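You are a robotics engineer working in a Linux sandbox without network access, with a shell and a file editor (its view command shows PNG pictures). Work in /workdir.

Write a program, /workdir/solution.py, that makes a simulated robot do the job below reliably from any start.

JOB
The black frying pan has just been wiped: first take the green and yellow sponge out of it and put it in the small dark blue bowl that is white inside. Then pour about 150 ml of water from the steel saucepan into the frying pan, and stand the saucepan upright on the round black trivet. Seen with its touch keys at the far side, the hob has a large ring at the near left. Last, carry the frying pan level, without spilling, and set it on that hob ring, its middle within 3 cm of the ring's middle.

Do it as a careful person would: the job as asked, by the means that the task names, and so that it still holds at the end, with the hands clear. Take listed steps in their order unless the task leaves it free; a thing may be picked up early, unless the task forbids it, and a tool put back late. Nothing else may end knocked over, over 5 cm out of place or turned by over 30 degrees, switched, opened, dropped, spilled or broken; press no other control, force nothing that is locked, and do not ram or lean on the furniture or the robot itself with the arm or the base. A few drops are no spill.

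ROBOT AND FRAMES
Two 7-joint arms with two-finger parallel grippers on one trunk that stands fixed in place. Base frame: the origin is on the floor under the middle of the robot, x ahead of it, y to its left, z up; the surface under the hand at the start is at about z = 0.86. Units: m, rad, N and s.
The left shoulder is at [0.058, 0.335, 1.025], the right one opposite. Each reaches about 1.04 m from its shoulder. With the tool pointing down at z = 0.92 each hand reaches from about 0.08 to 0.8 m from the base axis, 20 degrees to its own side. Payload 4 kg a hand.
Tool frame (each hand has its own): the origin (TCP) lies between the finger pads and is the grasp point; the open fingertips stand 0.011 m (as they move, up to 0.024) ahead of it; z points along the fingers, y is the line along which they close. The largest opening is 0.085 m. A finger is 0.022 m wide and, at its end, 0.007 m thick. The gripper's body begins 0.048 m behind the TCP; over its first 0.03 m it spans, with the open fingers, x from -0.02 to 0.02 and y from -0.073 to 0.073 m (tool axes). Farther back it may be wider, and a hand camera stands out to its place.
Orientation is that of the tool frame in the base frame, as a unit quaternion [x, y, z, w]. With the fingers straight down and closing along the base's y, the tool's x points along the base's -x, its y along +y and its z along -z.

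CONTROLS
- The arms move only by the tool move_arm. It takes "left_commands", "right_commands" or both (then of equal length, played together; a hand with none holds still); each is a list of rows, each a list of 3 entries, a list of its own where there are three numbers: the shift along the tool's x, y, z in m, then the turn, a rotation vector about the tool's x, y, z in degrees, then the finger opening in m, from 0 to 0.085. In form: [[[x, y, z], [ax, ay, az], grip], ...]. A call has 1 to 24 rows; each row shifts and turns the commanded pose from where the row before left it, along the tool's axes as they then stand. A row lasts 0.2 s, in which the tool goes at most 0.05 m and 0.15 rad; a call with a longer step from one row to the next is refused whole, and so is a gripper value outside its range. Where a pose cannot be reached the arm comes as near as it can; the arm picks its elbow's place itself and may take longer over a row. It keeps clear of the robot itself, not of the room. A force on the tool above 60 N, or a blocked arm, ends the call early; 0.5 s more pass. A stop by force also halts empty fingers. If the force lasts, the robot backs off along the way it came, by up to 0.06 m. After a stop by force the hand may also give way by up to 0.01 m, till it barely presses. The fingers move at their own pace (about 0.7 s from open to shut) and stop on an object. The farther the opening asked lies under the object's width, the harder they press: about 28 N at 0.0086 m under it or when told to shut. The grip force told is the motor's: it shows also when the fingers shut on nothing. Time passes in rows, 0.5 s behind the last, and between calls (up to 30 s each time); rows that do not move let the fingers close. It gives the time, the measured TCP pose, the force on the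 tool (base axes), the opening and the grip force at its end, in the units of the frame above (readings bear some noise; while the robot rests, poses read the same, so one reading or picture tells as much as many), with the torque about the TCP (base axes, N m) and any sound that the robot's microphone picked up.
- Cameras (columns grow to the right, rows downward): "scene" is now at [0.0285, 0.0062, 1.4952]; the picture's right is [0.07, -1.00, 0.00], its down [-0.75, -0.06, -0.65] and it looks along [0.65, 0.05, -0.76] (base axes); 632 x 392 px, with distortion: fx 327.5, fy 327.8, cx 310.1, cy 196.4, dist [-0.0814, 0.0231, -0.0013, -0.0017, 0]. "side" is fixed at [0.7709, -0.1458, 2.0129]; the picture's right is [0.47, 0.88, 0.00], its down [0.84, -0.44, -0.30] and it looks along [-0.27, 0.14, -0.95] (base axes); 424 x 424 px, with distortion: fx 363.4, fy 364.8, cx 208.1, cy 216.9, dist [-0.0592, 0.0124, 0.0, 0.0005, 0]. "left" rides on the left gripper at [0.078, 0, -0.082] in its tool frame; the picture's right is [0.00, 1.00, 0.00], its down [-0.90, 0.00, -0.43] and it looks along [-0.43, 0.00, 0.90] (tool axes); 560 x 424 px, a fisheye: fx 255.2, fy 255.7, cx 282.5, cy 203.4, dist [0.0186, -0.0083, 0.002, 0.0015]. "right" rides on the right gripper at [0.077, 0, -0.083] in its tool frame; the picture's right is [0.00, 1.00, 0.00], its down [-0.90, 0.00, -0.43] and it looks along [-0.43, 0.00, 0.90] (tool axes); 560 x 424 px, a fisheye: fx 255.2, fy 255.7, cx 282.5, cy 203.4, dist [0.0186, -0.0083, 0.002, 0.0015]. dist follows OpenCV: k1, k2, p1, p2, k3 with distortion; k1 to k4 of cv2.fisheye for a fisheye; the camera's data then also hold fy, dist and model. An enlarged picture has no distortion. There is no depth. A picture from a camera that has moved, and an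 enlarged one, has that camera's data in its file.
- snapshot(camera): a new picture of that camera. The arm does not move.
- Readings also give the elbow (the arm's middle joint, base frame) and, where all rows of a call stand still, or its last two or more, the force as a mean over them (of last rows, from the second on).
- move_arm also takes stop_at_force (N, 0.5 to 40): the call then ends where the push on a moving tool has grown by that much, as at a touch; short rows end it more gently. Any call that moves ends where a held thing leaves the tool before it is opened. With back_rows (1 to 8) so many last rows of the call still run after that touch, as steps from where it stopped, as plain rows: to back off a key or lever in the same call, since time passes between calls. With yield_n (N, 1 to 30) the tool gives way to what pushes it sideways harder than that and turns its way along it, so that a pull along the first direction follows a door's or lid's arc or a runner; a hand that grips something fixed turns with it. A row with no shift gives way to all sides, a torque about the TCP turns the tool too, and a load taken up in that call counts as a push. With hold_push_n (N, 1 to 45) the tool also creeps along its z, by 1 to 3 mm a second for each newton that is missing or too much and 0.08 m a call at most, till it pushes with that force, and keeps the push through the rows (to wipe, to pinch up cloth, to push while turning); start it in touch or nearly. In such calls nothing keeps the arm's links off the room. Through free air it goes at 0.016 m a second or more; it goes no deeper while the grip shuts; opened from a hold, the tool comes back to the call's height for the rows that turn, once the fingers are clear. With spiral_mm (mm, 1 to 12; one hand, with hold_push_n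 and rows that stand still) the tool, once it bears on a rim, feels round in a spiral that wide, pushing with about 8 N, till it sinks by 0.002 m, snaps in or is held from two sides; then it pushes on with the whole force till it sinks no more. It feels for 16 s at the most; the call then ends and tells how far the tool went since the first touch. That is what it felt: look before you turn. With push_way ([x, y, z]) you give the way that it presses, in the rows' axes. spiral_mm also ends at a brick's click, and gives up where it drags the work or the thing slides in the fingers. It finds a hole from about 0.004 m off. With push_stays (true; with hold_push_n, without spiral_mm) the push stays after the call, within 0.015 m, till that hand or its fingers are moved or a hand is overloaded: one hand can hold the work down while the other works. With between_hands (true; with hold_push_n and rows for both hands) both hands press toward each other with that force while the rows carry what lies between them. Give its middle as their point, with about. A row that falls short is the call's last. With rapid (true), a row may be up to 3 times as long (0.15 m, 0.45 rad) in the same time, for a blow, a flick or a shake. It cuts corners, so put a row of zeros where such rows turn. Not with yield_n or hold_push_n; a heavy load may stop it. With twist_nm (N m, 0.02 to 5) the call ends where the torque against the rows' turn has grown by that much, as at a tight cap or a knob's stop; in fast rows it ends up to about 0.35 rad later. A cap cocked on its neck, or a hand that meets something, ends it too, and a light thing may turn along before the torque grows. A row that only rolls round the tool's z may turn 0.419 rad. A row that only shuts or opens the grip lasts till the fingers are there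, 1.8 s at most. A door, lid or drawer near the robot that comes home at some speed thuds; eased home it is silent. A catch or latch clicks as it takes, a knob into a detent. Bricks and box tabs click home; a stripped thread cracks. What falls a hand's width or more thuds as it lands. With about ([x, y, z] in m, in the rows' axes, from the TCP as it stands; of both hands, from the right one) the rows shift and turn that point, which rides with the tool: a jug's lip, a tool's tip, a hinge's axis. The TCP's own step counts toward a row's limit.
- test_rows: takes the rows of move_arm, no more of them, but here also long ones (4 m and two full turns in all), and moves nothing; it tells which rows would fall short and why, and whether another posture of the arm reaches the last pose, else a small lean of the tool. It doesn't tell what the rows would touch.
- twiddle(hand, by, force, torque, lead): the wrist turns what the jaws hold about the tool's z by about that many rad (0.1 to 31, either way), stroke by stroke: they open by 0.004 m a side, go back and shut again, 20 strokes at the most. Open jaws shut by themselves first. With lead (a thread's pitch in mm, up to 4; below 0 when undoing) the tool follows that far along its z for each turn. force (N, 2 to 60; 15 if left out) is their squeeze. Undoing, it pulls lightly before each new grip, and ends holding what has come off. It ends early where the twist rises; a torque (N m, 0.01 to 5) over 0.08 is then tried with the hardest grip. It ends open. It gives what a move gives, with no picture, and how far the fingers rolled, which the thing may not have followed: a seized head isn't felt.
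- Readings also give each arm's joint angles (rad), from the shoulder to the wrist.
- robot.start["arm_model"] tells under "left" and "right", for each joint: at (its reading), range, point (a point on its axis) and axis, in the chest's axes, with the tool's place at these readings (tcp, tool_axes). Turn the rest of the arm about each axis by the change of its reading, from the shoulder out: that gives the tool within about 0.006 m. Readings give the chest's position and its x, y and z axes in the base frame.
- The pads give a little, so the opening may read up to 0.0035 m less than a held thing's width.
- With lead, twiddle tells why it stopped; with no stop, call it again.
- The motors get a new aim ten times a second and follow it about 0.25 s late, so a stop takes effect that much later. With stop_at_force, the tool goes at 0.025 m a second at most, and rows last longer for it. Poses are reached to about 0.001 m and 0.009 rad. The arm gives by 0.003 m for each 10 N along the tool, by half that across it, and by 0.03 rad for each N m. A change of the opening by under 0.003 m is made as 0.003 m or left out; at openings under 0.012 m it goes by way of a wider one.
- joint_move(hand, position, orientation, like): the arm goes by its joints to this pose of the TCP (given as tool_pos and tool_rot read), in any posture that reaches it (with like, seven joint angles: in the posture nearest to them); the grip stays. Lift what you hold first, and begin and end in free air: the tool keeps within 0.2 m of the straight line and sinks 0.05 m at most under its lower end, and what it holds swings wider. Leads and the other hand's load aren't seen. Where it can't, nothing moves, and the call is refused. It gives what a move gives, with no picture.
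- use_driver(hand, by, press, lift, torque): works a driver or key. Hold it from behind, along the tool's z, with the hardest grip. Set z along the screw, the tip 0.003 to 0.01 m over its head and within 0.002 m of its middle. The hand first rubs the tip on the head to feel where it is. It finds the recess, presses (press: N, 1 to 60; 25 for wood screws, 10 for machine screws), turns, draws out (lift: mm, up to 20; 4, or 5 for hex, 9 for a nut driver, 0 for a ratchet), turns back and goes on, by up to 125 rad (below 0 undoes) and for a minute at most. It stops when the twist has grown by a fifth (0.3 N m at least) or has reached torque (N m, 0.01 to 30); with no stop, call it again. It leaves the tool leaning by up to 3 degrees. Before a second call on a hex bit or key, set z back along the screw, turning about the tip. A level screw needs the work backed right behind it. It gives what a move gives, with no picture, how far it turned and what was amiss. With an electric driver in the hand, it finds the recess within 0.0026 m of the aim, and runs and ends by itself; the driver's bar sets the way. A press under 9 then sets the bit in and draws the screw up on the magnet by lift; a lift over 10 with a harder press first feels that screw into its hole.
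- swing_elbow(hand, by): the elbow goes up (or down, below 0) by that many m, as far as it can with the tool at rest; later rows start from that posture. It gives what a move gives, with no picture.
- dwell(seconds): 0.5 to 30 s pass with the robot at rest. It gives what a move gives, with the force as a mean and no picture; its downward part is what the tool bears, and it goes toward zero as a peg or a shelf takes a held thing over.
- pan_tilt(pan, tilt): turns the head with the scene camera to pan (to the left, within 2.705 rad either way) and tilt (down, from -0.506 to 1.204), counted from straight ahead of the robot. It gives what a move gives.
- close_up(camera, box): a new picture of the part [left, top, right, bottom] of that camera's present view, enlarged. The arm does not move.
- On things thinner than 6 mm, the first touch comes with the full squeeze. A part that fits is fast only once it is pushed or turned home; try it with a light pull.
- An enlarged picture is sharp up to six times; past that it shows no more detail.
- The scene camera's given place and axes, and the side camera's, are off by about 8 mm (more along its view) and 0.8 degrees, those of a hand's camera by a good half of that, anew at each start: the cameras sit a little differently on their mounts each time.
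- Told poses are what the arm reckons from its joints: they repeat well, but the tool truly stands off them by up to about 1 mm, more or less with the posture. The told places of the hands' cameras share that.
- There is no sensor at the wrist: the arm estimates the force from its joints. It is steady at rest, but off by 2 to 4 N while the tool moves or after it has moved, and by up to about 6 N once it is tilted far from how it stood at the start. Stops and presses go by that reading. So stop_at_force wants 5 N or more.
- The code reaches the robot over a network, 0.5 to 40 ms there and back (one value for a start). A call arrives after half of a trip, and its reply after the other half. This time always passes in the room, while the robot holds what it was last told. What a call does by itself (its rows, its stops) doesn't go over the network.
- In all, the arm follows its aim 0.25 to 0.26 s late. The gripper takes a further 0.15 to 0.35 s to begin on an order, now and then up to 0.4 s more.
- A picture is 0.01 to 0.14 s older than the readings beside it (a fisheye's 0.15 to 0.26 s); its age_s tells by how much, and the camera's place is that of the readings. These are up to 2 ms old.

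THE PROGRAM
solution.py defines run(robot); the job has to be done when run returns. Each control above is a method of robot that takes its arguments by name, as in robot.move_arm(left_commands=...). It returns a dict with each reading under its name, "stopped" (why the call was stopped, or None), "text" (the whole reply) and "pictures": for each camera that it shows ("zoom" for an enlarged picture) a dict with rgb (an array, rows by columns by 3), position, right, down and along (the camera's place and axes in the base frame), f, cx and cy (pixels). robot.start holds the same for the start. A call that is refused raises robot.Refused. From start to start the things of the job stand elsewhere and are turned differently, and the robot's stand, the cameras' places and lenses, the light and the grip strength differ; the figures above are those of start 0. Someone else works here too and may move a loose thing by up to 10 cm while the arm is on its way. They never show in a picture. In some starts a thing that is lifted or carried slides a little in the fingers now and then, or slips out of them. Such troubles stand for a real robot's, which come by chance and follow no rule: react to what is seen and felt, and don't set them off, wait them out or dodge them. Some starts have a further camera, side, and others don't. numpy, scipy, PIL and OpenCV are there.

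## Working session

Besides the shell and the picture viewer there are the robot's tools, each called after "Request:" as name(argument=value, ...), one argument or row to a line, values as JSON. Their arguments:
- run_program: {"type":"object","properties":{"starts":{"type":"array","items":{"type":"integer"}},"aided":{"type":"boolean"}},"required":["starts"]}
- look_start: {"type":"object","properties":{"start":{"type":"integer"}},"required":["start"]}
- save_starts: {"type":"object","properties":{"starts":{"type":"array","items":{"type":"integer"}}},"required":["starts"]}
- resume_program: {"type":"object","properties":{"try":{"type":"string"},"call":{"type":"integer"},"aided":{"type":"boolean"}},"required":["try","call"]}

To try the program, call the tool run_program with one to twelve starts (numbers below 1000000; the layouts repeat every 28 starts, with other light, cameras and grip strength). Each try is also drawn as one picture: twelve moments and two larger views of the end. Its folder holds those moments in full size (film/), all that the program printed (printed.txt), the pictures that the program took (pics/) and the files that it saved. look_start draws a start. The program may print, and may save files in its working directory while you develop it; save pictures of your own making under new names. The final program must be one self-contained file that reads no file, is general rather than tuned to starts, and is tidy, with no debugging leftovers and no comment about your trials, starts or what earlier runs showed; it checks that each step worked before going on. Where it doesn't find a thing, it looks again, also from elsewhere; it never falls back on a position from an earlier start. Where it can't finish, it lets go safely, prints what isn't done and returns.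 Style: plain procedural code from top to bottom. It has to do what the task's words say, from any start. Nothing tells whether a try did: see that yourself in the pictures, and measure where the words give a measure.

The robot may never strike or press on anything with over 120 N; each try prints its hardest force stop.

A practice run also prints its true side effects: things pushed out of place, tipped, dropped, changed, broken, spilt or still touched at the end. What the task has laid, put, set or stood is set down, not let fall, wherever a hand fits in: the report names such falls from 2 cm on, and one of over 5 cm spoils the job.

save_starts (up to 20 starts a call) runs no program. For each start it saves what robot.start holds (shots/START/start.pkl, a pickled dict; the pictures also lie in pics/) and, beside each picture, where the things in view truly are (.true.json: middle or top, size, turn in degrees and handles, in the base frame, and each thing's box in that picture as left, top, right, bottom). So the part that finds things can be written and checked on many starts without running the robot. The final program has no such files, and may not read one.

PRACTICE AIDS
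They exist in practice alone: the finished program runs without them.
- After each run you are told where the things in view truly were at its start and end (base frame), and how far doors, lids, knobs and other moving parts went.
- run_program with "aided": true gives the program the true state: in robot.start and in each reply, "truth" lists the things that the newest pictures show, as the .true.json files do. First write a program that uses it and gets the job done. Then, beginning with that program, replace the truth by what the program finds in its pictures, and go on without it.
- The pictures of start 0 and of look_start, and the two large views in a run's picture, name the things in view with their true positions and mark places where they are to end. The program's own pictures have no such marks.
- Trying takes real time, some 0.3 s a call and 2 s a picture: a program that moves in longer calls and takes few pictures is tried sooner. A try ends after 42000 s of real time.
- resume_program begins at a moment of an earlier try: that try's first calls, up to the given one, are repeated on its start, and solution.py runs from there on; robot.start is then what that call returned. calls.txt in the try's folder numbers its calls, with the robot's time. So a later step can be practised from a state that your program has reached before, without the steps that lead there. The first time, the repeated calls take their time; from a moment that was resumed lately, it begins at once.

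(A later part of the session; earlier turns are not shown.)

```bash
cd /workdir; cat > dev/table.py <<'E'
import pickle, json, glob, numpy as np, os
def truth(s):
    T={}
    for f in glob.glob(f'/workdir/shots/{s}/pics/*.true.json'):
        for t in json.load(open(f))['things']:
            T[t['name']+('_top' if 'top' in t else '')]=t
    return T
if __name__=='__main__':
  names=set()
  for s in range(40):
    T=truth(s); names|=set(T)
    st=pickle.load(open(f'shots/{s}/start.pkl','rb'))
    def body(t,off):
        a=np.radians(t['yaw']); return np.round(np.array(t['centre'][:2])-off*np.array([np.cos(a),np.sin(a)]),3)
    g=lambda n:T.get(n)
    fp,sp=g('frying pan'),g('saucepan')
    print(s,'side' in st['pictures'],'fp',body(fp,.0745),fp['yaw'],'sp',body(sp,.083),sp['yaw'],'bowl',g('navy flowered bowl')['centre'][:2],'triv',g('trivet')['centre'][:2],'ring',[ (k,t['top']) for k,t in T.items() if 'ring' in k][0][1], 'spg',g('sponge')['centre'], sp['size'],sp['foot_top_z'])
  print(names)
E
python3 dev/table.py
```

```text
0 True fp [0.596 0.075] 70.0 sp [ 0.59 -0.22] -90.0 bowl [0.939, 0.106] triv [0.331, -0.236] ring [0.398, 0.37, 0.866] spg [0.596, 0.074, 0.886] [0.344, 0.178, 0.097] [0.86, 0.957]
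1 True fp [0.596 0.075] 70.0 sp [ 0.691 -0.355] 18.0 bowl [0.952, -0.038] triv [0.326, -0.199] ring [0.398, 0.37, 0.866] spg [0.596, 0.074, 0.886] [0.344, 0.178, 0.097] [0.86, 0.957]
2 True fp [0.596 0.025] 70.0 sp [ 0.59 -0.27] -90.0 bowl [0.891, -0.307] triv [0.358, -0.259] ring [0.398, 0.32, 0.866] spg [0.596, 0.025, 0.886] [0.344, 0.178, 0.097] [0.86, 0.957]
3 True fp [ 0.546 -0.025] 70.0 sp [ 0.728 -0.359] -173.0 bowl [0.918, -0.06] triv [0.266, -0.255] ring [0.348, 0.27, 0.866] spg [0.546, -0.026, 0.886] [0.344, 0.178, 0.097] [0.86, 0.957]
4 True fp [ 0.546 -0.025] 70.0 sp [ 0.54 -0.32] -90.0 bowl [0.797, -0.381] triv [0.254, -0.3] ring [0.348, 0.27, 0.866] spg [0.546, -0.025, 0.886] [0.344, 0.178, 0.097] [0.86, 0.957]
5 True fp [ 0.546 -0.025] 70.0 sp [ 0.54 -0.32] -90.0 bowl [0.811, -0.447] triv [0.308, -0.346] ring [0.348, 0.27, 0.866] spg [0.546, -0.025, 0.886] [0.344, 0.178, 0.097] [0.86, 0.957]
6 True fp [0.596 0.075] 70.0 sp [ 0.59 -0.22] -90.0 bowl [0.982, -0.171] triv [0.374, -0.263] ring [0.398, 0.37, 0.866] spg [0.596, 0.074, 0.886] [0.344, 0.178, 0.097] [0.86, 0.957]
7 True fp [0.646 0.025] 70.0 sp [ 0.64 -0.27] -90.0 bowl [0.963, -0.33] triv [0.423, -0.274] ring [0.448, 0.32, 0.866] spg [0.646, 0.025, 0.886] [0.344, 0.178, 0.097] [0.86, 0.957]
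8 True fp [ 0.546 -0.025] 70.0 sp [ 0.54 -0.32] -90.0 bowl [0.931, -0.039] triv [0.265, -0.284] ring [0.348, 0.27, 0.866] spg [0.546, -0.026, 0.886] [0.344, 0.178, 0.097] [0.86, 0.957]
9 True fp [0.596 0.025] 70.0 sp [ 0.59 -0.27] -90.0 bowl [0.915, -0.185] triv [0.317, -0.241] ring [0.398, 0.32, 0.866] spg [0.596, 0.025, 0.886] [0.344, 0.178, 0.097] [0.86, 0.957]
10 True fp [0.646 0.025] 70.0 sp [ 0.717 -0.431] 83.0 bowl [0.959, -0.259] triv [0.392, -0.259] ring [0.448, 0.32, 0.866] spg [0.646, 0.024, 0.886] [0.344, 0.178, 0.097] [0.86, 0.957]
11 True fp [0.596 0.025] 70.0 sp [ 0.59 -0.27] -90.0 bowl [0.923, -0.379] triv [0.363, -0.302] ring [0.398, 0.32, 0.866] spg [0.596, 0.024, 0.886] [0.344, 0.178, 0.097] [0.86, 0.957]
12 True fp [0.546 0.025] 70.0 sp [ 0.54 -0.27] -90.0 bowl [0.838, -0.31] triv [0.251, -0.328] ring [0.348, 0.32, 0.866] spg [0.546, 0.024, 0.886] [0.344, 0.178, 0.097] [0.86, 0.957]
13 True fp [0.596 0.025] 70.0 sp [ 0.59 -0.27] -90.0 bowl [0.881, -0.2] triv [0.334, -0.251] ring [0.398, 0.32, 0.866] spg [0.596, 0.025, 0.886] [0.344, 0.178, 0.097] [0.86, 0.957]
14 True fp [0.546 0.075] 70.0 sp [ 0.54 -0.22] -90.0 bowl [0.958, -0.259] triv [0.286, -0.211] ring [0.348, 0.37, 0.866] spg [0.546, 0.074, 0.886] [0.344, 0.178, 0.097] [0.86, 0.957]
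15 True fp [0.596 0.025] 70.0 sp [ 0.684 -0.354] -7.0 bowl [0.902, -0.013] triv [0.379, -0.312] ring [0.398, 0.32, 0.866] spg [0.596, 0.025, 0.886] [0.344, 0.178, 0.097] [0.86, 0.957]
16 True fp [0.596 0.025] 70.0 sp [ 0.566 -0.27 ] 2.0 bowl [0.901, -0.066] triv [0.327, -0.282] ring [0.398, 0.32, 0.866] spg [0.596, 0.025, 0.886] [0.344, 0.178, 0.097] [0.86, 0.957]
17 True fp [0.596 0.025] 70.0 sp [ 0.59 -0.27] -90.0 bowl [0.944, -0.29] triv [0.314, -0.254] ring [0.398, 0.32, 0.866] spg [0.596, 0.024, 0.886] [0.344, 0.178, 0.097] [0.86, 0.957]
18 True fp [0.546 0.075] 70.0 sp [ 0.652 -0.369] 6.0 bowl [0.933, -0.044] triv [0.295, -0.217] ring [0.348, 0.37, 0.866] spg [0.546, 0.075, 0.886] [0.344, 0.178, 0.097] [0.86, 0.957]
19 True fp [0.596 0.025] 70.0 sp [ 0.59 -0.27] -90.0 bowl [0.956, 0.006] triv [0.343, -0.289] ring [0.398, 0.32, 0.866] spg [0.596, 0.024, 0.886] [0.344, 0.178, 0.097] [0.86, 0.957]
20 True fp [0.596 0.075] 70.0 sp [ 0.694 -0.344] -18.0 bowl [0.961, 0.093] triv [0.452, -0.222] ring [0.398, 0.37, 0.866] spg [0.596, 0.074, 0.886] [0.344, 0.178, 0.097] [0.86, 0.957]
21 True fp [ 0.596 -0.025] 70.0 sp [ 0.59 -0.32] -90.0 bowl [0.981, -0.223] triv [0.347, -0.324] ring [0.398, 0.27, 0.866] spg [0.596, -0.026, 0.886] [0.344, 0.178, 0.097] [0.86, 0.957]
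22 True fp [0.596 0.025] 70.0 sp [ 0.679 -0.419] 28.0 bowl [0.978, -0.033] triv [0.311, -0.245] ring [0.398, 0.32, 0.866] spg [0.596, 0.025, 0.886] [0.344, 0.178, 0.097] [0.86, 0.957]
23 True fp [0.596 0.075] 70.0 sp [ 0.59 -0.22] -90.0 bowl [0.832, -0.252] triv [0.354, -0.252] ring [0.398, 0.37, 0.866] spg [0.596, 0.074, 0.886] [0.344, 0.178, 0.097] [0.86, 0.957]
24 True fp [0.646 0.025] 70.0 sp [ 0.64 -0.27] -90.0 bowl [0.923, -0.236] triv [0.407, -0.262] ring [0.448, 0.32, 0.866] spg [0.646, 0.024, 0.886] [0.344, 0.178, 0.097] [0.86, 0.957]
25 True fp [0.596 0.075] 70.0 sp [ 0.59 -0.22] -90.0 bowl [0.89, 0.097] triv [0.362, -0.247] ring [0.398, 0.37, 0.866] spg [0.596, 0.074, 0.886] [0.344, 0.178, 0.097] [0.86, 0.957]
26 True fp [0.596 0.025] 70.0 sp [ 0.59 -0.27] -90.0 bowl [0.917, -0.236] triv [0.372, -0.257] ring [0.398, 0.32, 0.866] spg [0.596, 0.025, 0.886] [0.344, 0.178, 0.097] [0.86, 0.957]
27 True fp [0.596 0.025] 70.0 sp [ 0.59 -0.27] -90.0 bowl [0.996, -0.225] triv [0.347, -0.283] ring [0.398, 0.32, 0.866] spg [0.596, 0.025, 0.886] [0.344, 0.178, 0.097] [0.86, 0.957]
28 True fp [0.596 0.075] 70.0 sp [ 0.59 -0.22] -90.0 bowl [0.939, 0.106] triv [0.331, -0.236] ring [0.398, 0.37, 0.866] spg [0.596, 0.074, 0.886] [0.344, 0.178, 0.097] [0.86, 0.957]
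29 True fp [0.596 0.075] 70.0 sp [ 0.691 -0.355] 18.0 bowl [0.952, -0.038] triv [0.326, -0.199] ring [0.398, 0.37, 0.866] spg [0.596, 0.075, 0.886] [0.344, 0.178, 0.097] [0.86, 0.957]
30 True fp [0.596 0.025] 70.0 sp [ 0.59 -0.27] -90.0 bowl [0.891, -0.307] triv [0.358, -0.259] ring [0.398, 0.32, 0.866] spg [0.596, 0.024, 0.886] [0.344, 0.178, 0.097] [0.86, 0.957]
31 True fp [ 0.546 -0.025] 70.0 sp [ 0.728 -0.359] -173.0 bowl [0.918, -0.06] triv [0.266, -0.255] ring [0.348, 0.27, 0.866] spg [0.546, -0.026, 0.886] [0.344, 0.178, 0.097] [0.86, 0.957]
32 True fp [ 0.546 -0.025] 70.0 sp [ 0.54 -0.32] -90.0 bowl [0.797, -0.381] triv [0.254, -0.3] ring [0.348, 0.27, 0.866] spg [0.546, -0.025, 0.886] [0.344, 0.178, 0.097] [0.86, 0.957]
33 True fp [ 0.546 -0.025] 70.0 sp [ 0.54 -0.32] -90.0 bowl [0.811, -0.447] triv [0.308, -0.346] ring [0.348, 0.27, 0.866] spg [0.546, -0.025, 0.886] [0.344, 0.178, 0.097] [0.86, 0.957]
34 True fp [0.596 0.075] 70.0 sp [ 0.59 -0.22] -90.0 bowl [0.982, -0.171] triv [0.374, -0.263] ring [0.398, 0.37, 0.866] spg [0.596, 0.074, 0.886] [0.344, 0.178, 0.097] [0.86, 0.957]
35 True fp [0.646 0.025] 70.0 sp [ 0.64 -0.27] -90.0 bowl [0.963, -0.33] triv [0.423, -0.274] ring [0.448, 0.32, 0.866] spg [0.646, 0.024, 0.886] [0.344, 0.178, 0.097] [0.86, 0.957]
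36 True fp [ 0.546 -0.025] 70.0 sp [ 0.54 -0.32] -90.0 bowl [0.931, -0.039] triv [0.265, -0.284] ring [0.348, 0.27, 0.866] spg [0.546, -0.025, 0.886] [0.344, 0.178, 0.097] [0.86, 0.957]
37 True fp [0.596 0.025] 70.0 sp [ 0.59 -0.27] -90.0 bowl [0.915, -0.185] triv [0.317, -0.241] ring [0.398, 0.32, 0.866] spg [0.596, 0.024, 0.886] [0.344, 0.178, 0.097] [0.86, 0.957]
38 True fp [0.646 0.025] 70.0 sp [ 0.717 -0.431] 83.0 bowl [0.959, -0.259] triv [0.392, -0.259] ring [0.448, 0.32, 0.866] spg [0.646, 0.024, 0.886] [0.344, 0.178, 0.097] [0.86, 0.957]
39 True fp [0.596 0.025] 70.0 sp [ 0.59 -0.27] -90.0 bowl [0.923, -0.379] triv [0.363, -0.302] ring [0.398, 0.32, 0.866] spg [0.596, 0.025, 0.886] [0.344, 0.178, 0.097] [0.86, 0.957]
{'hob plus key', 'hob two zone key', 'hob four zone key', 'hob minus key', 'saucepan', 'meat pie', 'hob one zone key', 'trivet', 'hob power key', 'hob three zone key', 'frying pan', 'hob back right ring_top', 'navy flowered bowl', 'sponge', 'trivet_top'}
```

View /workdir/dev/ov0.png

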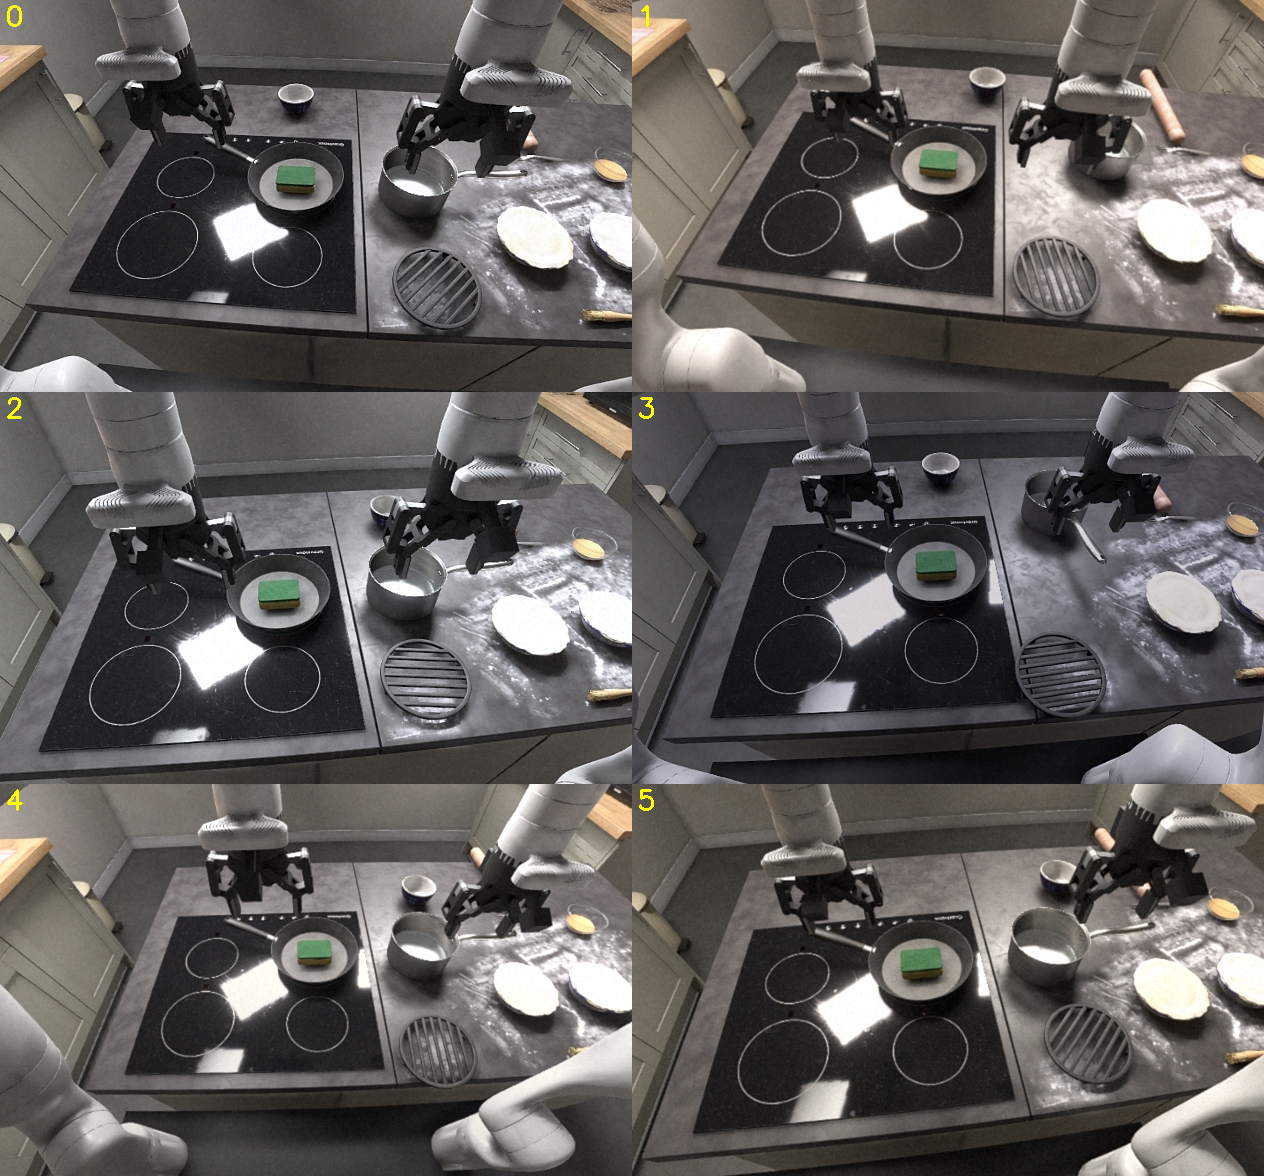

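View /workdir/dev/ov6.png

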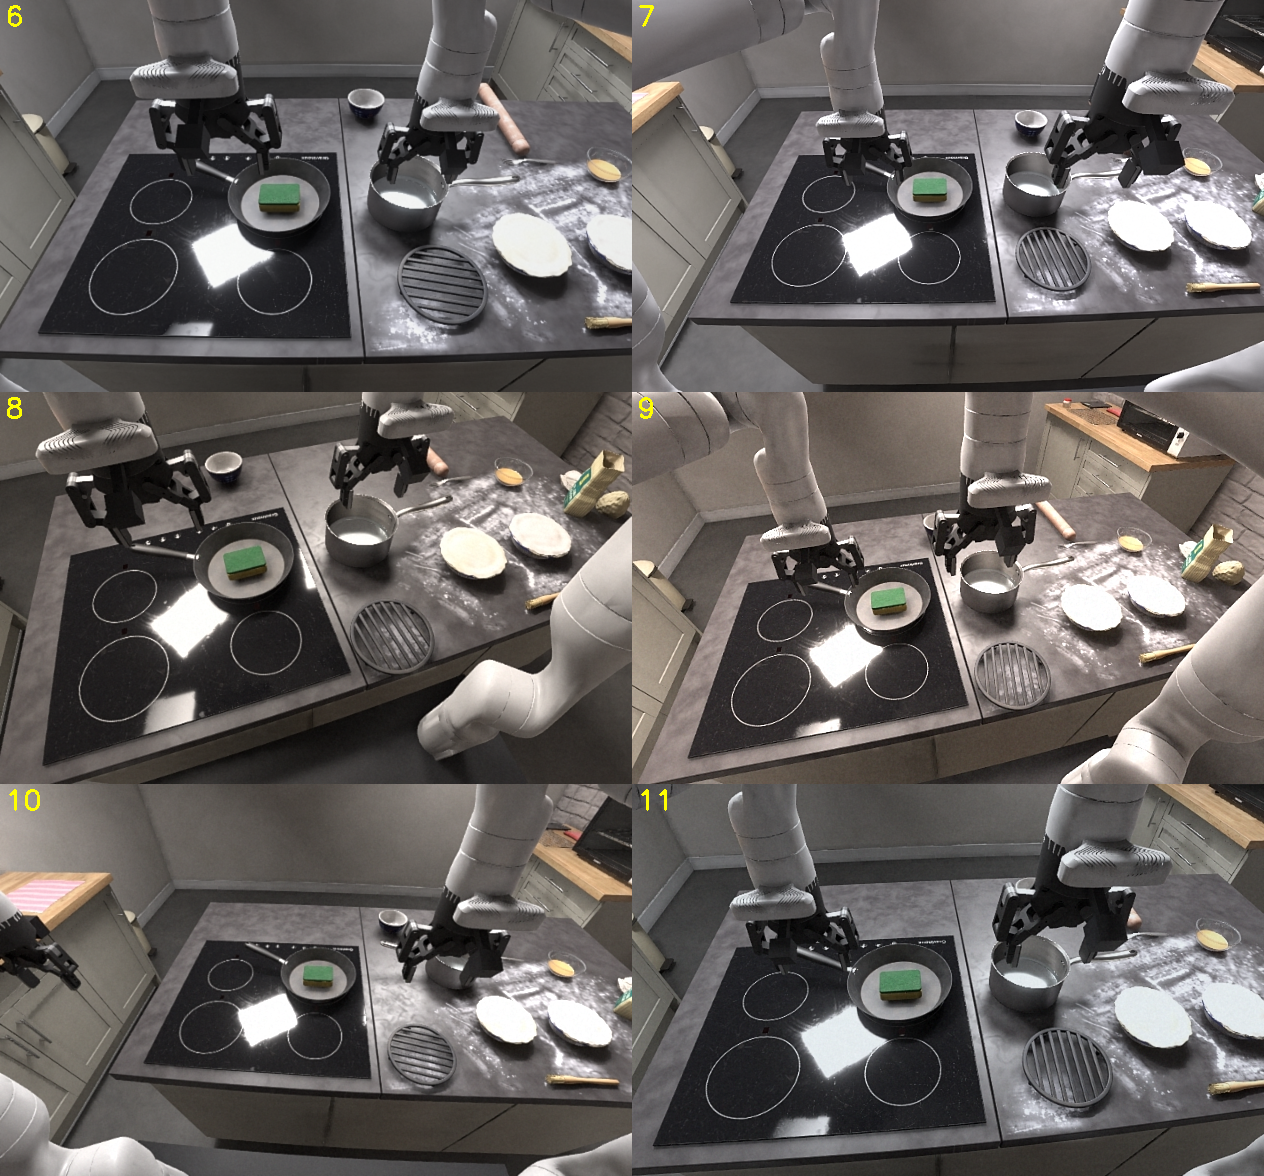

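```bash
cd /workdir; cat > dev/lib0.py <<'E'
import numpy as np, cv2, pickle
from scipy.spatial.transform import Rotation as Rot

def pose(rd, hand):
    return np.array(rd[hand+'_tool_pos'], float), Rot.from_quat(rd[hand+'_tool_rot']).as_matrix()

def frame(z, y):
    z=np.array(z,float); z/=np.linalg.norm(z)
    y=np.array(y,float); y=y-z*(y@z); y/=np.linalg.norm(y)
    return np.column_stack([np.cross(y,z),y,z])
DOWN=frame([0,0,-1],[0,1,0])
def Rz(d): return Rot.from_euler('z',d,degrees=True).as_matrix()
def Ry(d): return Rot.from_euler('y',d,degrees=True).as_matrix()
def Rx(d): return Rot.from_euler('x',d,degrees=True).as_matrix()

def rows_to(p0,R0,p1,R1,grip,step=0.04,turn=0.12,nmin=1):
    rv=Rot.from_matrix(R0.T@R1).as_rotvec()
    n=max(nmin,int(np.ceil(max(np.linalg.norm(p1-p0)/step,np.linalg.norm(rv)/turn))))
    rows=[];R=R0
    for i in range(n):
        rows.append([(R.T@(p1-p0)/n).tolist(),np.degrees(rv/n).tolist(),float(grip)])
        R=R@Rot.from_rotvec(rv/n).as_matrix()
    return rows
S={}
def go(robot,hand,p,R,grip,step=0.04,turn=0.12,nmin=1,**kw):
    p0,R0=pose(S['rd'],hand)
    rows=rows_to(p0,R0,np.array(p,float),R,grip,step,turn,nmin)
    for i in range(0,len(rows),24):
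        S['rd']=robot.move_arm(**{hand+'_commands':rows[i:i+24]},**kw)
        if S['rd']['stopped']: print('STOP',S['rd']['stopped']); break
    p1,R1=pose(S['rd'],hand)
    print(hand,'t',S['rd']['time_s'],'at',p1,'err',np.round(p1-p,4),np.round(np.degrees(Rot.from_matrix(R1@R.T).as_rotvec()),2),'F',S['rd'][hand+'_wrist_force'],'M',S['rd'][hand+'_moment'],'w',S['rd'][hand+'_width'],S['rd'][hand+'_grasp_force'])
    return S['rd']
def project(cam,P):
    P=np.atleast_2d(np.array(P,float))-cam['position']
    X=np.stack([P@cam['right'],P@cam['down'],P@cam['along']],-1)
    d=cam.get('dist'); fy=cam.get('fy',cam['f'])
    if cam.get('model')=='fisheye':
        r=np.hypot(X[...,0],X[...,1]); th=np.arctan2(r,X[...,2])
        td=th*(1+d[0]*th**2+d[1]*th**4+d[2]*th**6+d[3]*th**8)
        x=X[...,0]/np.maximum(r,1e-9)*td; y=X[...,1]/np.maximum(r,1e-9)*td
    else:
        x=X[...,0]/X[...,2]; y=X[...,1]/X[...,2]
        if d is not None:
            r2=x*x+y*y; k=1+d[0]*r2+d[1]*r2**2+d[4]*r2**3
            x,y=x*k+2*d[2]*x*y+d[3]*(r2+2*x*x), y*k+d[2]*(r2+2*y*y)+2*d[3]*x*y
    return np.stack([cam['f']*x+cam['cx'],fy*y+cam['cy']],-1)
def zoom(robot,name,cam,P,half):
    u,v=project(cam,P)[0]
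    h,w=cam['rgb'].shape[:2]
    b=[int(max(0,u-half)),int(max(0,v-half)),int(min(w,u+half)),int(min(h,v+half))]
    return robot.close_up(camera=name,box=b)
def thing(rd,name):
    for t in rd['truth']:
        if t['name']==name and 'centre' in t: return t
E
cat > dev/e1.py <<'E'
def run(robot):
    S['rd']=robot.start
    print(robot.start['truth'])
    print([m for m in dir(robot) if not m.startswith('_')])
    go(robot,'left',[0.35,0.55,1.25],DOWN,0.085)
    rd=go(robot,'right',[0.35,-0.55,1.25],DOWN,0.085)
    print(rd['text']); print(rd.keys(), list(rd['pictures']))
    rd=robot.snapshot(camera='scene'); print(rd['text']); print(rd.keys())
    cam=rd['pictures']['scene']
    z=zoom(robot,'scene',cam,[0.59,-0.3,0.92],85); print(z['text'],{k:(v.shape if k=='rgb' else v) for k,v in z['pictures']['zoom'].items()})
    zoom(robot,'scene',cam,[0.62,0.145,0.9],85)
    zoom(robot,'scene',cam,[0.59,-0.22,0.92],48)
    rd=go(robot,'right',[0.58,-0.28,1.12],DOWN,0.085)
    rd=robot.snapshot(camera='right')
    rd=go(robot,'right',[0.45,-0.3,1.0],Ry(-45)@DOWN,0.085)
    rd=robot.snapshot(camera='right')
    rd=go(robot,'left',[0.52,0.25,1.02],Ry(-30)@DOWN,0.085)
    rd=robot.snapshot(camera='left')
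    rd=robot.dwell(seconds=2); print(rd['text'])
E
cat dev/lib0.py dev/e1.py > solution.py
```

```text
(no output)
```

Request:
run_program(
  starts=[0],
  aided=true,
)

```text
start 0: the program ran to its end; ended at 19 s after 13 calls; force stops 0; side effects: none; picture: runs/003_start0/film.png
truly, at the start (base frame, m): sponge middle [0.596, 0.074, 0.886]; navy flowered bowl middle [0.939, 0.106, 0.89], turned 13.0 degrees; saucepan middle [0.59, -0.303, 0.909], turned -90.0 degrees; frying pan middle [0.621, 0.145, 0.903], turned 70.0 degrees; trivet top [0.331, -0.236, 0.878], turned -46.0 degrees; hob back right ring top [0.398, 0.37, 0.866], turned 90.0 degrees; trivet middle [0.331, -0.236, 0.869], turned -46.0 degrees
truly, at the end (base frame, m): sponge middle [0.596, 0.074, 0.886]; navy flowered bowl middle [0.939, 0.106, 0.89], turned 13.0 degrees; saucepan middle [0.59, -0.303, 0.909], turned -90.0 degrees; frying pan middle [0.621, 0.145, 0.903], turned 70.0 degrees; trivet top [0.331, -0.236, 0.878], turned -46.0 degrees; hob back right ring top [0.398, 0.37, 0.866], turned 90.0 degrees; trivet middle [0.331, -0.236, 0.869], turned -46.0 degrees; meat pie middle [0.448, -0.472, 0.881], turned 90.0 degrees; hob one zone key middle [0.764, 0.232, 0.866], slid to -0.0 (shut 0.0, open 0.002); hob two zone key middle [0.764, 0.272, 0.866], slid to -0.0 (shut 0.0, open 0.002); hob three zone key middle [0.764, 0.312, 0.866], slid to -0.0 (shut 0.0, open 0.002); hob plus key middle [0.764, 0.172, 0.866], slid to -0.0 (shut 0.0, open 0.002); hob four zone key middle [0.764, 0.352, 0.866], slid to -0.0 (shut 0.0, open 0.002); hob minus key middle [0.764, 0.132, 0.866], slid to -0.0 (shut 0.0, open 0.002); hob power key middle [0.764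, 0.092, 0.866], slid to -0.0 (shut 0.0, open 0.002); pastry brush middle [0.28, -0.617, 0.869], turned 90.0 degrees
truly, parts that move: hob one zone key slides from 0 (shut) to 2 (open) mm: -0 at the start, -0 to -0 on the way, -0 at the end; hob two zone key slides from 0 (shut) to 2 (open) mm: -0 at the start, -0 to -0 on the way, -0 at the end; hob three zone key slides from 0 (shut) to 2 (open) mm: -0 at the start, -0 to -0 on the way, -0 at the end; hob plus key slides from 0 (shut) to 2 (open) mm: -0 at the start, -0 to -0 on the way, -0 at the end; hob four zone key slides from 0 (shut) to 2 (open) mm: -0 at the start, -0 to -0 on the way, -0 at the end; hob minus key slides from 0 (shut) to 2 (open) mm: -0 at the start, -0 to -0 on the way, -0 at the end; hob power key slides from 0 (shut) to 2 (open) mm: -0 at the start, -0 to -0 on the way, -0 at the end
9]
right hand out of reach, approached as far as the arm can: row 9 (row 9: joint 6, 7 at its end (1 is at the shoulder); short by 0.019 m and 0.0 rad)
right joints allow a turn about the tool's z of: [6.283, 0.0]
chest position: [0.0, -0.0001, 1.0249]
chest axes: [[1.0, 0.0, 0.0], [0.0, 1.0, 0.0], [0.0, 0.0, 1.0]]
head pan, tilt: [0.073, 0.857]
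dict_keys(['stopped', 'text', 'time_s', 'left_tool_pos', 'left_tool_rot', 'left_wrist_force', 'left_moment', 'left_width', 'left_grasp_force', 'left_joint angles', 'left_elbow', 'right_tool_pos', 'right_tool_rot', 'right_wrist_force', 'right_moment', 'right_width', 'right_grasp_force', 'right_joint angles', 'right_elbow', 'right hand out of reach, approached as far as the arm can', "right joints allow a turn about the tool's z of", 'chest position', 'chest axes', 'head pan, tilt', 'truth', 'pictures']) []
taken
dict_keys(['stopped', 'text', 'taken', 'truth', 'pictures'])
2.20 times; it has an f, cx and cy of its own {'position': array([0.0285, 0.0062, 1.4952]), 'right': array([ 0.0735, -0.9973,  0.    ]), 'down': array([-0.7538, -0.0556, -0.6547]), 'along': array([ 0.6529,  0.0481, -0.7559]), 'f': 719.1, 'cx': -5.3, 'cy': 222.5, 'age_s': 0.037, 'rgb': (389, 632, 3)}
right t 10.4 at [ 0.5812 -0.2808  1.1224] err [ 0.0012 -0.0008  0.0024] [-0.11 -0.34  0.  ] F [-0.7, 0.2, -0.3] M [0.05, 0.04, 0.03] w 0.0852 0.0
right t 13.7 at [ 0.4504 -0.298   0.9995] err [ 0.0004  0.002  -0.0005] [ 0.39 -0.18 -0.34] F [-1.1, -0.3, -2.7] M [0.14, -0.16, -0.22] w 0.0852 0.0
left t 16.2 at [0.5207 0.2495 1.0199] err [ 0.0007 -0.0005 -0.0001] [-0.03 -0.16  0.11] F [4.1, 1.4, -0.4] M [-0.22, 0.33, -0.15] w 0.0852 0.2
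time_s: 18.8
left_tool_pos: [0.521, 0.2497, 1.0198]
left_tool_rot: [-0.001, 0.965, -0.001, 0.261]
left_wrist_force: [4.2, 1.6, -0.8]
left_mean force: [4.17, 1.59, -0.8]
left_moment: [-0.25, 0.29, -0.16]
left_width: 0.0852
left_grasp_force: 0.0
left_joint angles: [-0.784, 0.339, -1.306, 1.963, 0.846, 0.745, 2.171]
left_elbow: [0.1481, 0.432, 1.424]
right_tool_pos: [0.4504, -0.2983, 0.9995]
right_tool_rot: [0.004, 0.923, 0.002, 0.384]
right_wrist_force: [-0.7, -0.6, -2.9]
right_mean force: [-0.7, -0.75, -2.87]
right_moment: [0.13, -0.18, -0.05]
right_width: 0.0852
right_grasp_force: 0.1
right_joint angles: [1.421, -0.291, 1.016, 2.499, 1.592, 0.473, 1.415]
right_elbow: [0.051, -0.4458, 1.4291]
chest position: [0.0, -0.0001, 1.0249]
chest axes: [[1.0, 0.0, 0.0], [0.0, 1.0, 0.0], [0.0, 0.0, 1.0]]
head pan, tilt: [0.073, 0.857]
```

```bash
cd /workdir; ls -R runs/003_start0; cat runs/003_start0/calls.txt; head -c 2500 runs/003_start0/printed.txt | tail -c 1400
```

```text
runs/003_start0:
calls.txt
film
film.png
pics
printed.txt
solution.py

runs/003_start0/film:
00_0s.png
01_0s.png
02_7s.png
03_7s.png
04_7s.png
05_7s.png
06_14s.png
07_14s.png
08_19s.png
09_19s.png
10_19s.png
11_19s.png

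runs/003_start0/pics:
000_left.json
000_left.png
000_right.json
000_right.png
000_scene.json
000_scene.png
000_side.json
000_side.png
004_scene.json
004_scene.png
005_zoom.json
005_zoom.png
006_zoom.json
006_zoom.png
007_zoom.json
007_zoom.png
009_right.json
009_right.png
012_right.json
012_right.png
014_left.json
014_left.png
1 3.2 s move_arm
2 7.2 s move_arm
3 7.3 s snapshot
4 7.3 s close_up
5 7.3 s close_up
6 7.3 s close_up
7 10.4 s move_arm
8 10.4 s snapshot
9 13.7 s move_arm
10 13.7 s snapshot
11 16.2 s move_arm
12 16.3 s snapshot
13 18.8 s dwell
 0.11] F [0.3, -0.5, -0.4] M [0.19, -0.06, -0.02] w 0.0852 0.1
right t 7.2 at [ 0.3484 -0.4923  1.2395] err [-0.0016  0.0577 -0.0105] [0.   0.11 0.  ] F [0.7, 0.0, -0.1] M [0.08, 0.16, -0.09] w 0.0852 0.0
time_s: 7.2
left_tool_pos: [0.359, 0.4984, 1.2353]
left_tool_rot: [-0.001, 1.0, 0.0, 0.001]
left_wrist_force: [-0.6, -0.5, -0.3]
left_moment: [0.22, -0.18, -0.08]
left_width: 0.0852
left_grasp_force: 0.1
left_joint angles: [-1.391, 0.503, -1.733, 1.107, 0.565, 2.049, 3.061]
left_elbow: [0.0831, 0.526, 1.3969]
right_tool_pos: [0.3484, -0.4923, 1.2395]
right_tool_rot: [0.0, 1.0, 0.0, -0.001]
right_wrist_force: [0.7, 0.0, -0.1]
right_moment: [0.08, 0.16, -0.09]
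right_width: 0.0852
right_grasp_force: 0.0
right_joint angles: [1.587, -0.483, 1.281, 1.175, 0.525, 2.054, 3.063]
right_elbow: [0.0728, -0.5201, 1.3999]
right hand out of reach, approached as far as the arm can: row 9 (row 9: joint 6, 7 at its end (1 is at the shoulder); short by 0.019 m and 0.0 rad)
right joints allow a turn about the tool's z of: [6.283, 0.0]
chest position: [0.0, -0.0001, 1.0249]
chest axes: [[1.0, 0.0, 0.0], [0.0, 1.0, 0.0], [0.0, 0.0, 1.0]]
head pan, tilt: [0.073, 0.857]
dict_keys(['stopped', 'text', 'time_s', 'left_tool_pos', 'left_tool_rot', 'left_wrist_force', 'left_moment', 'left_width', 'left_grasp_force', 'left_joint angles', 'left_elbow', 'right_tool_pos', 'right_tool_rot', 'right_wrist_force',
```

```bash
cd /workdir; cat > dev/mont.py <<'E'
import sys, numpy as np, cv2
from PIL import Image
out=sys.argv[1]; cols=int(sys.argv[2]); sc=float(sys.argv[3]); fs=sys.argv[4:]
ims=[np.array(Image.open(f).convert('RGB')) for f in fs]
ims=[cv2.resize(i,None,fx=sc,fy=sc,interpolation=cv2.INTER_AREA if sc<1 else cv2.INTER_CUBIC) for i in ims]
H=max(i.shape[0] for i in ims); W=max(i.shape[1] for i in ims)
rows=(len(ims)+cols-1)//cols
M=np.zeros((rows*H,cols*W,3),np.uint8)
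for k,(i,f) in enumerate(zip(ims,fs)):
    i=i.copy(); cv2.putText(i,f.split('/')[-1][:-4],(3,14),0,0.45,(255,255,0),1)
    r,c=divmod(k,cols); M[r*H:r*H+i.shape[0],c*W:c*W+i.shape[1]]=i
Image.fromarray(M).save(out)
E
cd runs/003_start0/pics; python3 /workdir/dev/mont.py /workdir/dev/m.png 2 1 005_zoom.png 006_zoom.png 007_zoom.png 009_right.png 012_right.png 014_left.png
```

```text
(no output)
```

View /workdir/dev/m.png

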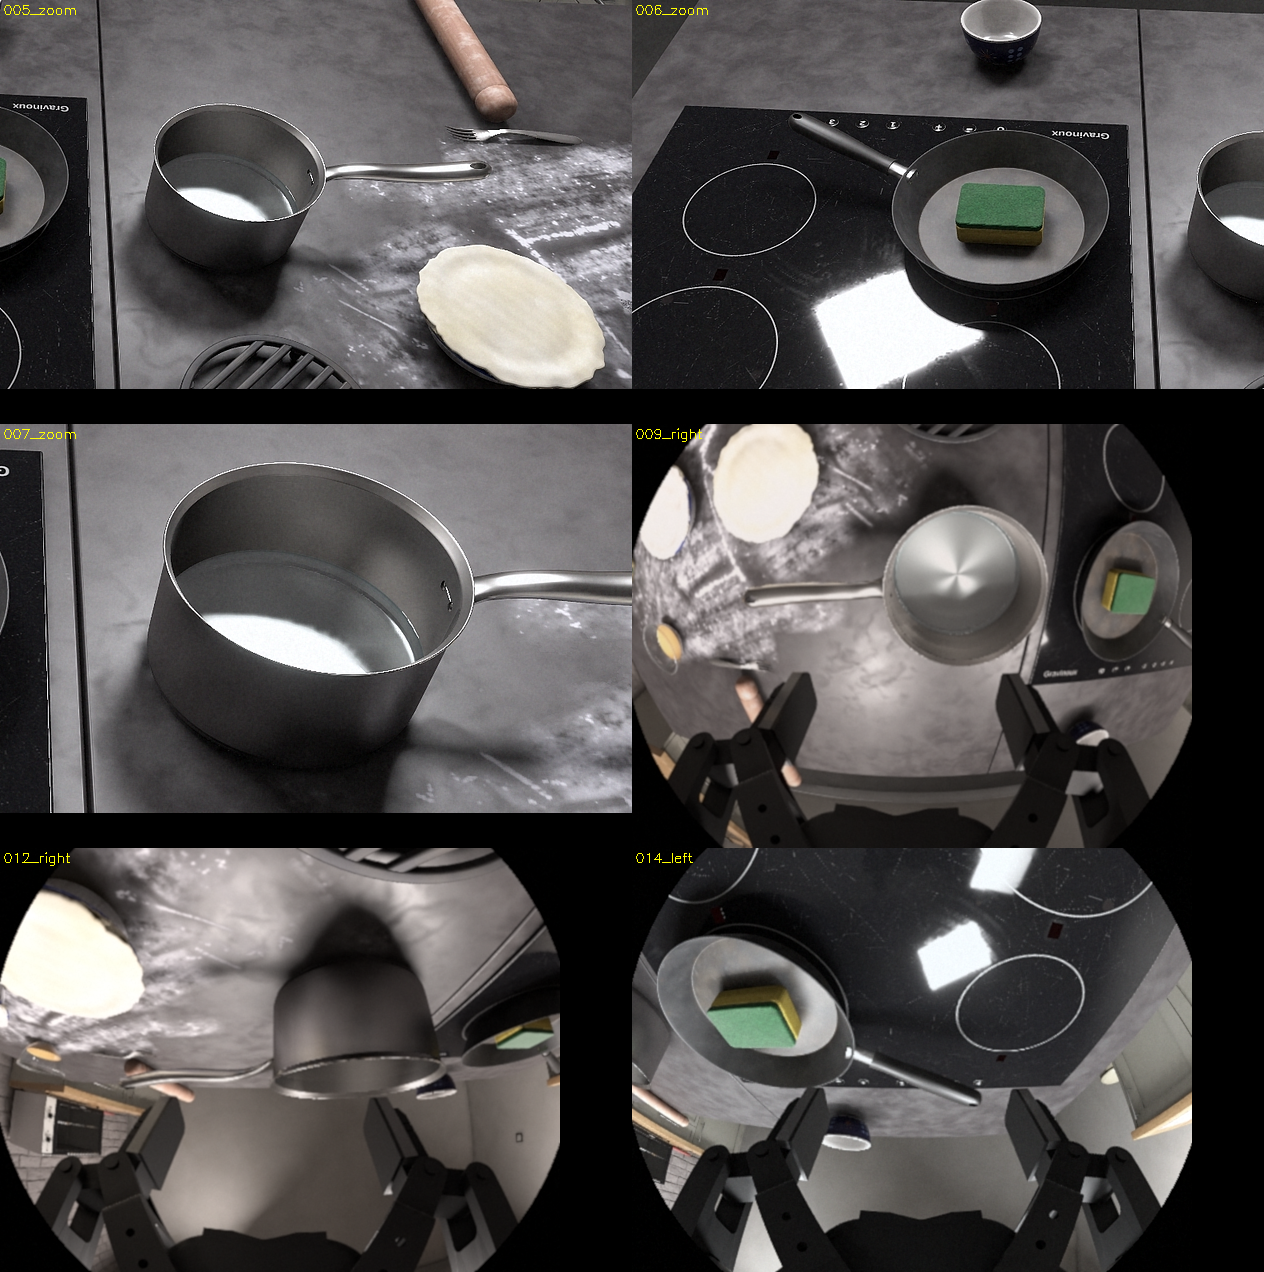

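```bash
cd /workdir; cat > dev/e2.py <<'E'
def st(rd,n):
    t=thing(rd,n); print('   ',n,t and {k:t[k] for k in t if k not in('name','box','size')})
def mean(robot,hand,s=2):
    rd=robot.dwell(seconds=s); print('   mean',hand,rd[hand+'_mean force'],rd[hand+'_moment'],rd[hand+'_tool_pos'],rd[hand+'_tool_rot'],rd[hand+'_width']); S['rd']=rd; return rd
def run(robot):
    S['rd']=robot.start
    R=frame([0,0,-1],[-1,0,0])  # camera toward the pan body
    print(R)
    go(robot,'right',[0.59,-0.35,1.05],R,0.06)
    robot.snapshot(camera='right')
    go(robot,'right',[0.59,-0.35,0.945],R,0.06,step=0.02)
    mean(robot,'right')
    robot.snapshot(camera='right')
    go(robot,'right',[0.59,-0.35,0.945],R,0.0,nmin=5)
    mean(robot,'right')
    go(robot,'right',[0.59,-0.35,1.02],R,0.0,step=0.008)
    for i in range(4): mean(robot,'right')
    rd=robot.snapshot(camera='scene'); st(rd,'saucepan')
    zoom(robot,'scene',rd['pictures']['scene'],[0.59,-0.28,0.98],70)
    robot.snapshot(camera='right')
    a=np.radians(70); u=np.array([np.cos(a),np.sin(a),0]); c=np.array([0.596,0.075,0])
    R=frame([0,0,-1],[u[1],-u[0],0])
    g=c+0.175*u
    go(robot,'left',g+[0,0,1.05],R,0.06)
    robot.snapshot(camera='left')
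    go(robot,'left',g+[0,0,0.915],R,0.06,step=0.02)
    mean(robot,'left')
    robot.snapshot(camera='left')
    go(robot,'left',g+[0,0,0.915],R,0.0,nmin=5)
    mean(robot,'left')
    go(robot,'left',g+[0,0,0.98],R,0.0,step=0.008)
    for i in range(4): mean(robot,'left')
    rd=robot.snapshot(camera='scene'); st(rd,'frying pan'); st(rd,'saucepan')
    zoom(robot,'scene',rd['pictures']['scene'],[0.62,0.145,0.96],70)
    robot.snapshot(camera='left')
E
cat dev/lib0.py dev/e2.py > solution.py
```

```text
(no output)
```

Request:
run_program(
  starts=[0],
  aided=true,
)

```text
start 0: the program ran to its end; ended at 43 s after 30 calls; force stops 0; side effects: none; picture: runs/004_start0/film.png
truly, at the start (base frame, m): sponge middle [0.596, 0.074, 0.886]; navy flowered bowl middle [0.939, 0.106, 0.89], turned 13.0 degrees; saucepan middle [0.59, -0.303, 0.909], turned -90.0 degrees; frying pan middle [0.621, 0.145, 0.903], turned 70.0 degrees; trivet top [0.331, -0.236, 0.878], turned -46.0 degrees; hob back right ring top [0.398, 0.37, 0.866], turned 90.0 degrees; trivet middle [0.331, -0.236, 0.869], turned -46.0 degrees
truly, at the end (base frame, m): sponge middle [0.596, 0.074, 0.886]; navy flowered bowl middle [0.939, 0.106, 0.89], turned 13.0 degrees; saucepan middle [0.59, -0.303, 0.909], turned -90.0 degrees; frying pan middle [0.621, 0.145, 0.903], turned 70.0 degrees; trivet top [0.331, -0.236, 0.878], turned -46.0 degrees; hob back right ring top [0.398, 0.37, 0.866], turned 90.0 degrees; trivet middle [0.331, -0.236, 0.869], turned -46.0 degrees; meat pie middle [0.448, -0.472, 0.881], turned 90.0 degrees; hob one zone key middle [0.764, 0.232, 0.866], slid to -0.0 (shut 0.0, open 0.002); hob two zone key middle [0.764, 0.272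, 0.866], slid to -0.0 (shut 0.0, open 0.002); hob plus key middle [0.764, 0.172, 0.866], slid to -0.0 (shut 0.0, open 0.002); hob three zone key middle [0.764, 0.312, 0.866], slid to -0.0 (shut 0.0, open 0.002); hob minus key middle [0.764, 0.132, 0.866], slid to -0.0 (shut 0.0, open 0.002); hob four zone key middle [0.764, 0.352, 0.866], slid to -0.0 (shut 0.0, open 0.002); hob power key middle [0.764, 0.092, 0.866], slid to -0.0 (shut 0.0, open 0.002)
truly, parts that move: hob one zone key slides from 0 (shut) to 2 (open) mm: -0 at the start, -0 to -0 on the way, -0 at the end; hob two zone key slides from 0 (shut) to 2 (open) mm: -0 at the start, -0 to -0 on the way, -0 at the end; hob plus key slides from 0 (shut) to 2 (open) mm: -0 at the start, -0 to -0 on the way, -0 at the end; hob three zone key slides from 0 (shut) to 2 (open) mm: -0 at the start, -0 to -0 on the way, -0 at the end; hob minus key slides from 0 (shut) to 2 (open) mm: -0 at the start, -0 to -0 on the way, -0 at the end; hob four zone key slides from 0 (shut) to 2 (open) mm: -0 at the start, -0 to -0 on the way, -0 at the end; hob power key slides from 0 (shut) to 2 (open) mm: -0 at the start, -0 to -0 on the way, -0 at the end
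0.0605
right t 8.8 at [ 0.4934 -0.2746  1.0987] err [-0.0966  0.0754  0.1537] [  0.08  -0.25 -34.56] F [-0.2, -1.5, 0.8] M [0.18, 0.08, -0.08] w 0.0 22.6
   mean right [-0.1, -1.44, 0.8] [0.19, 0.1, -0.06] [0.4934, -0.2746, 1.0987] [-0.465, 0.885, -0.001, 0.002] 0.0
right t 12.0 at [ 0.4946 -0.2755  1.0969] err [-0.0954  0.0745  0.0769] [  0.08  -0.25 -34.56] F [1.6, 0.2, 0.1] M [-0.15, 0.39, 0.1] w 0.0 22.9
   mean right [1.52, 0.18, 0.19] [-0.17, 0.35, 0.11] [0.4945, -0.2754, 1.0971] [-0.465, 0.885, -0.001, 0.002] 0.0
   mean right [1.54, 0.19, 0.17] [-0.16, 0.36, 0.09] [0.4945, -0.2754, 1.0971] [-0.465, 0.885, -0.001, 0.002] 0.0
   mean right [1.53, 0.21, 0.16] [-0.14, 0.36, 0.09] [0.4945, -0.2754, 1.0971] [-0.465, 0.885, -0.001, 0.002] 0.0
   mean right [1.53, 0.22, 0.18] [-0.16, 0.34, 0.09] [0.4945, -0.2754, 1.0971] [-0.465, 0.885, -0.001, 0.002] 0.0
    saucepan {'centre': [0.59, -0.303, 0.909], 'yaw': -90.0, 'tilt': 0, 'foot_top_z': [0.86, 0.957], 'handles': [[0.59, -0.413, 0.945]]}
left t 24.4 at [0.5267 0.2252 1.1075] err [-0.1292 -0.0142  0.0575] [-0.47  0.25 57.43] F [0.3, -2.0, 1.4] M [0.26, 0.06, -0.15] w 0.0605 0.0
left t 25.2 at [0.5266 0.225  1.1057] err [-0.1293 -0.0144  0.1907] [-0.59 -0.41 56.92] F [0.7, -0.7, 0.8] M [0.14, 0.02, -0.08] w 0.0605 0.1
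   mean left [0.55, -0.7, 0.86] [0.11, 0.01, -0.07] [0.5266, 0.225, 1.1058] [0.447, 0.895, -0.001, 0.005] 0.0605
left t 29.2 at [0.5277 0.2252 1.1024] err [-0.1282 -0.0142  0.1874] [-0.59 -0.41 56.41] F [0.7, 0.0, -0.2] M [0.02, 0.02, -0.1] w 0.0 22.6
   mean left [0.64, 0.02, -0.19] [0.0, 0.01, -0.1] [0.5277, 0.2252, 1.1024] [0.451, 0.893, 0.0, 0.006] 0.0
left t 32.5 at [0.5277 0.225  1.0999] err [-0.1282 -0.0144  0.1199] [-0.59 -0.41 55.9 ] F [-0.5, 0.6, 1.4] M [-0.06, -0.15, 0.01] w 0.0 23.2
   mean left [-0.53, 0.64, 1.43] [-0.06, -0.15, 0.0] [0.5276, 0.2249, 1.0997] [0.455, 0.891, 0.0, 0.006] 0.0
   mean left [-0.55, 0.67, 1.43] [-0.07, -0.16, 0.0] [0.5276, 0.225, 1.0997] [0.455, 0.891, 0.0, 0.006] 0.0
   mean left [-0.56, 0.65, 1.46] [-0.05, -0.17, -0.01] [0.5276, 0.2249, 1.0997] [0.455, 0.891, 0.0, 0.006] 0.0
   mean left [-0.56, 0.62, 1.48] [-0.05, -0.16, 0.0] [0.5276, 0.225, 1.0997] [0.455, 0.891, 0.0, 0.006] 0.0
    frying pan {'centre': [0.621, 0.145, 0.903], 'yaw': 70.0, 'tilt': 0, 'foot_top_z': [0.866, 0.939], 'handles': [[0.668, 0.272, 0.92]]}
    saucepan {'centre': [0.59, -0.303, 0.909], 'yaw': -90.0, 'tilt': 0, 'foot_top_z': [0.86, 0.957], 'handles': [[0.59, -0.413, 0.945]]}
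```

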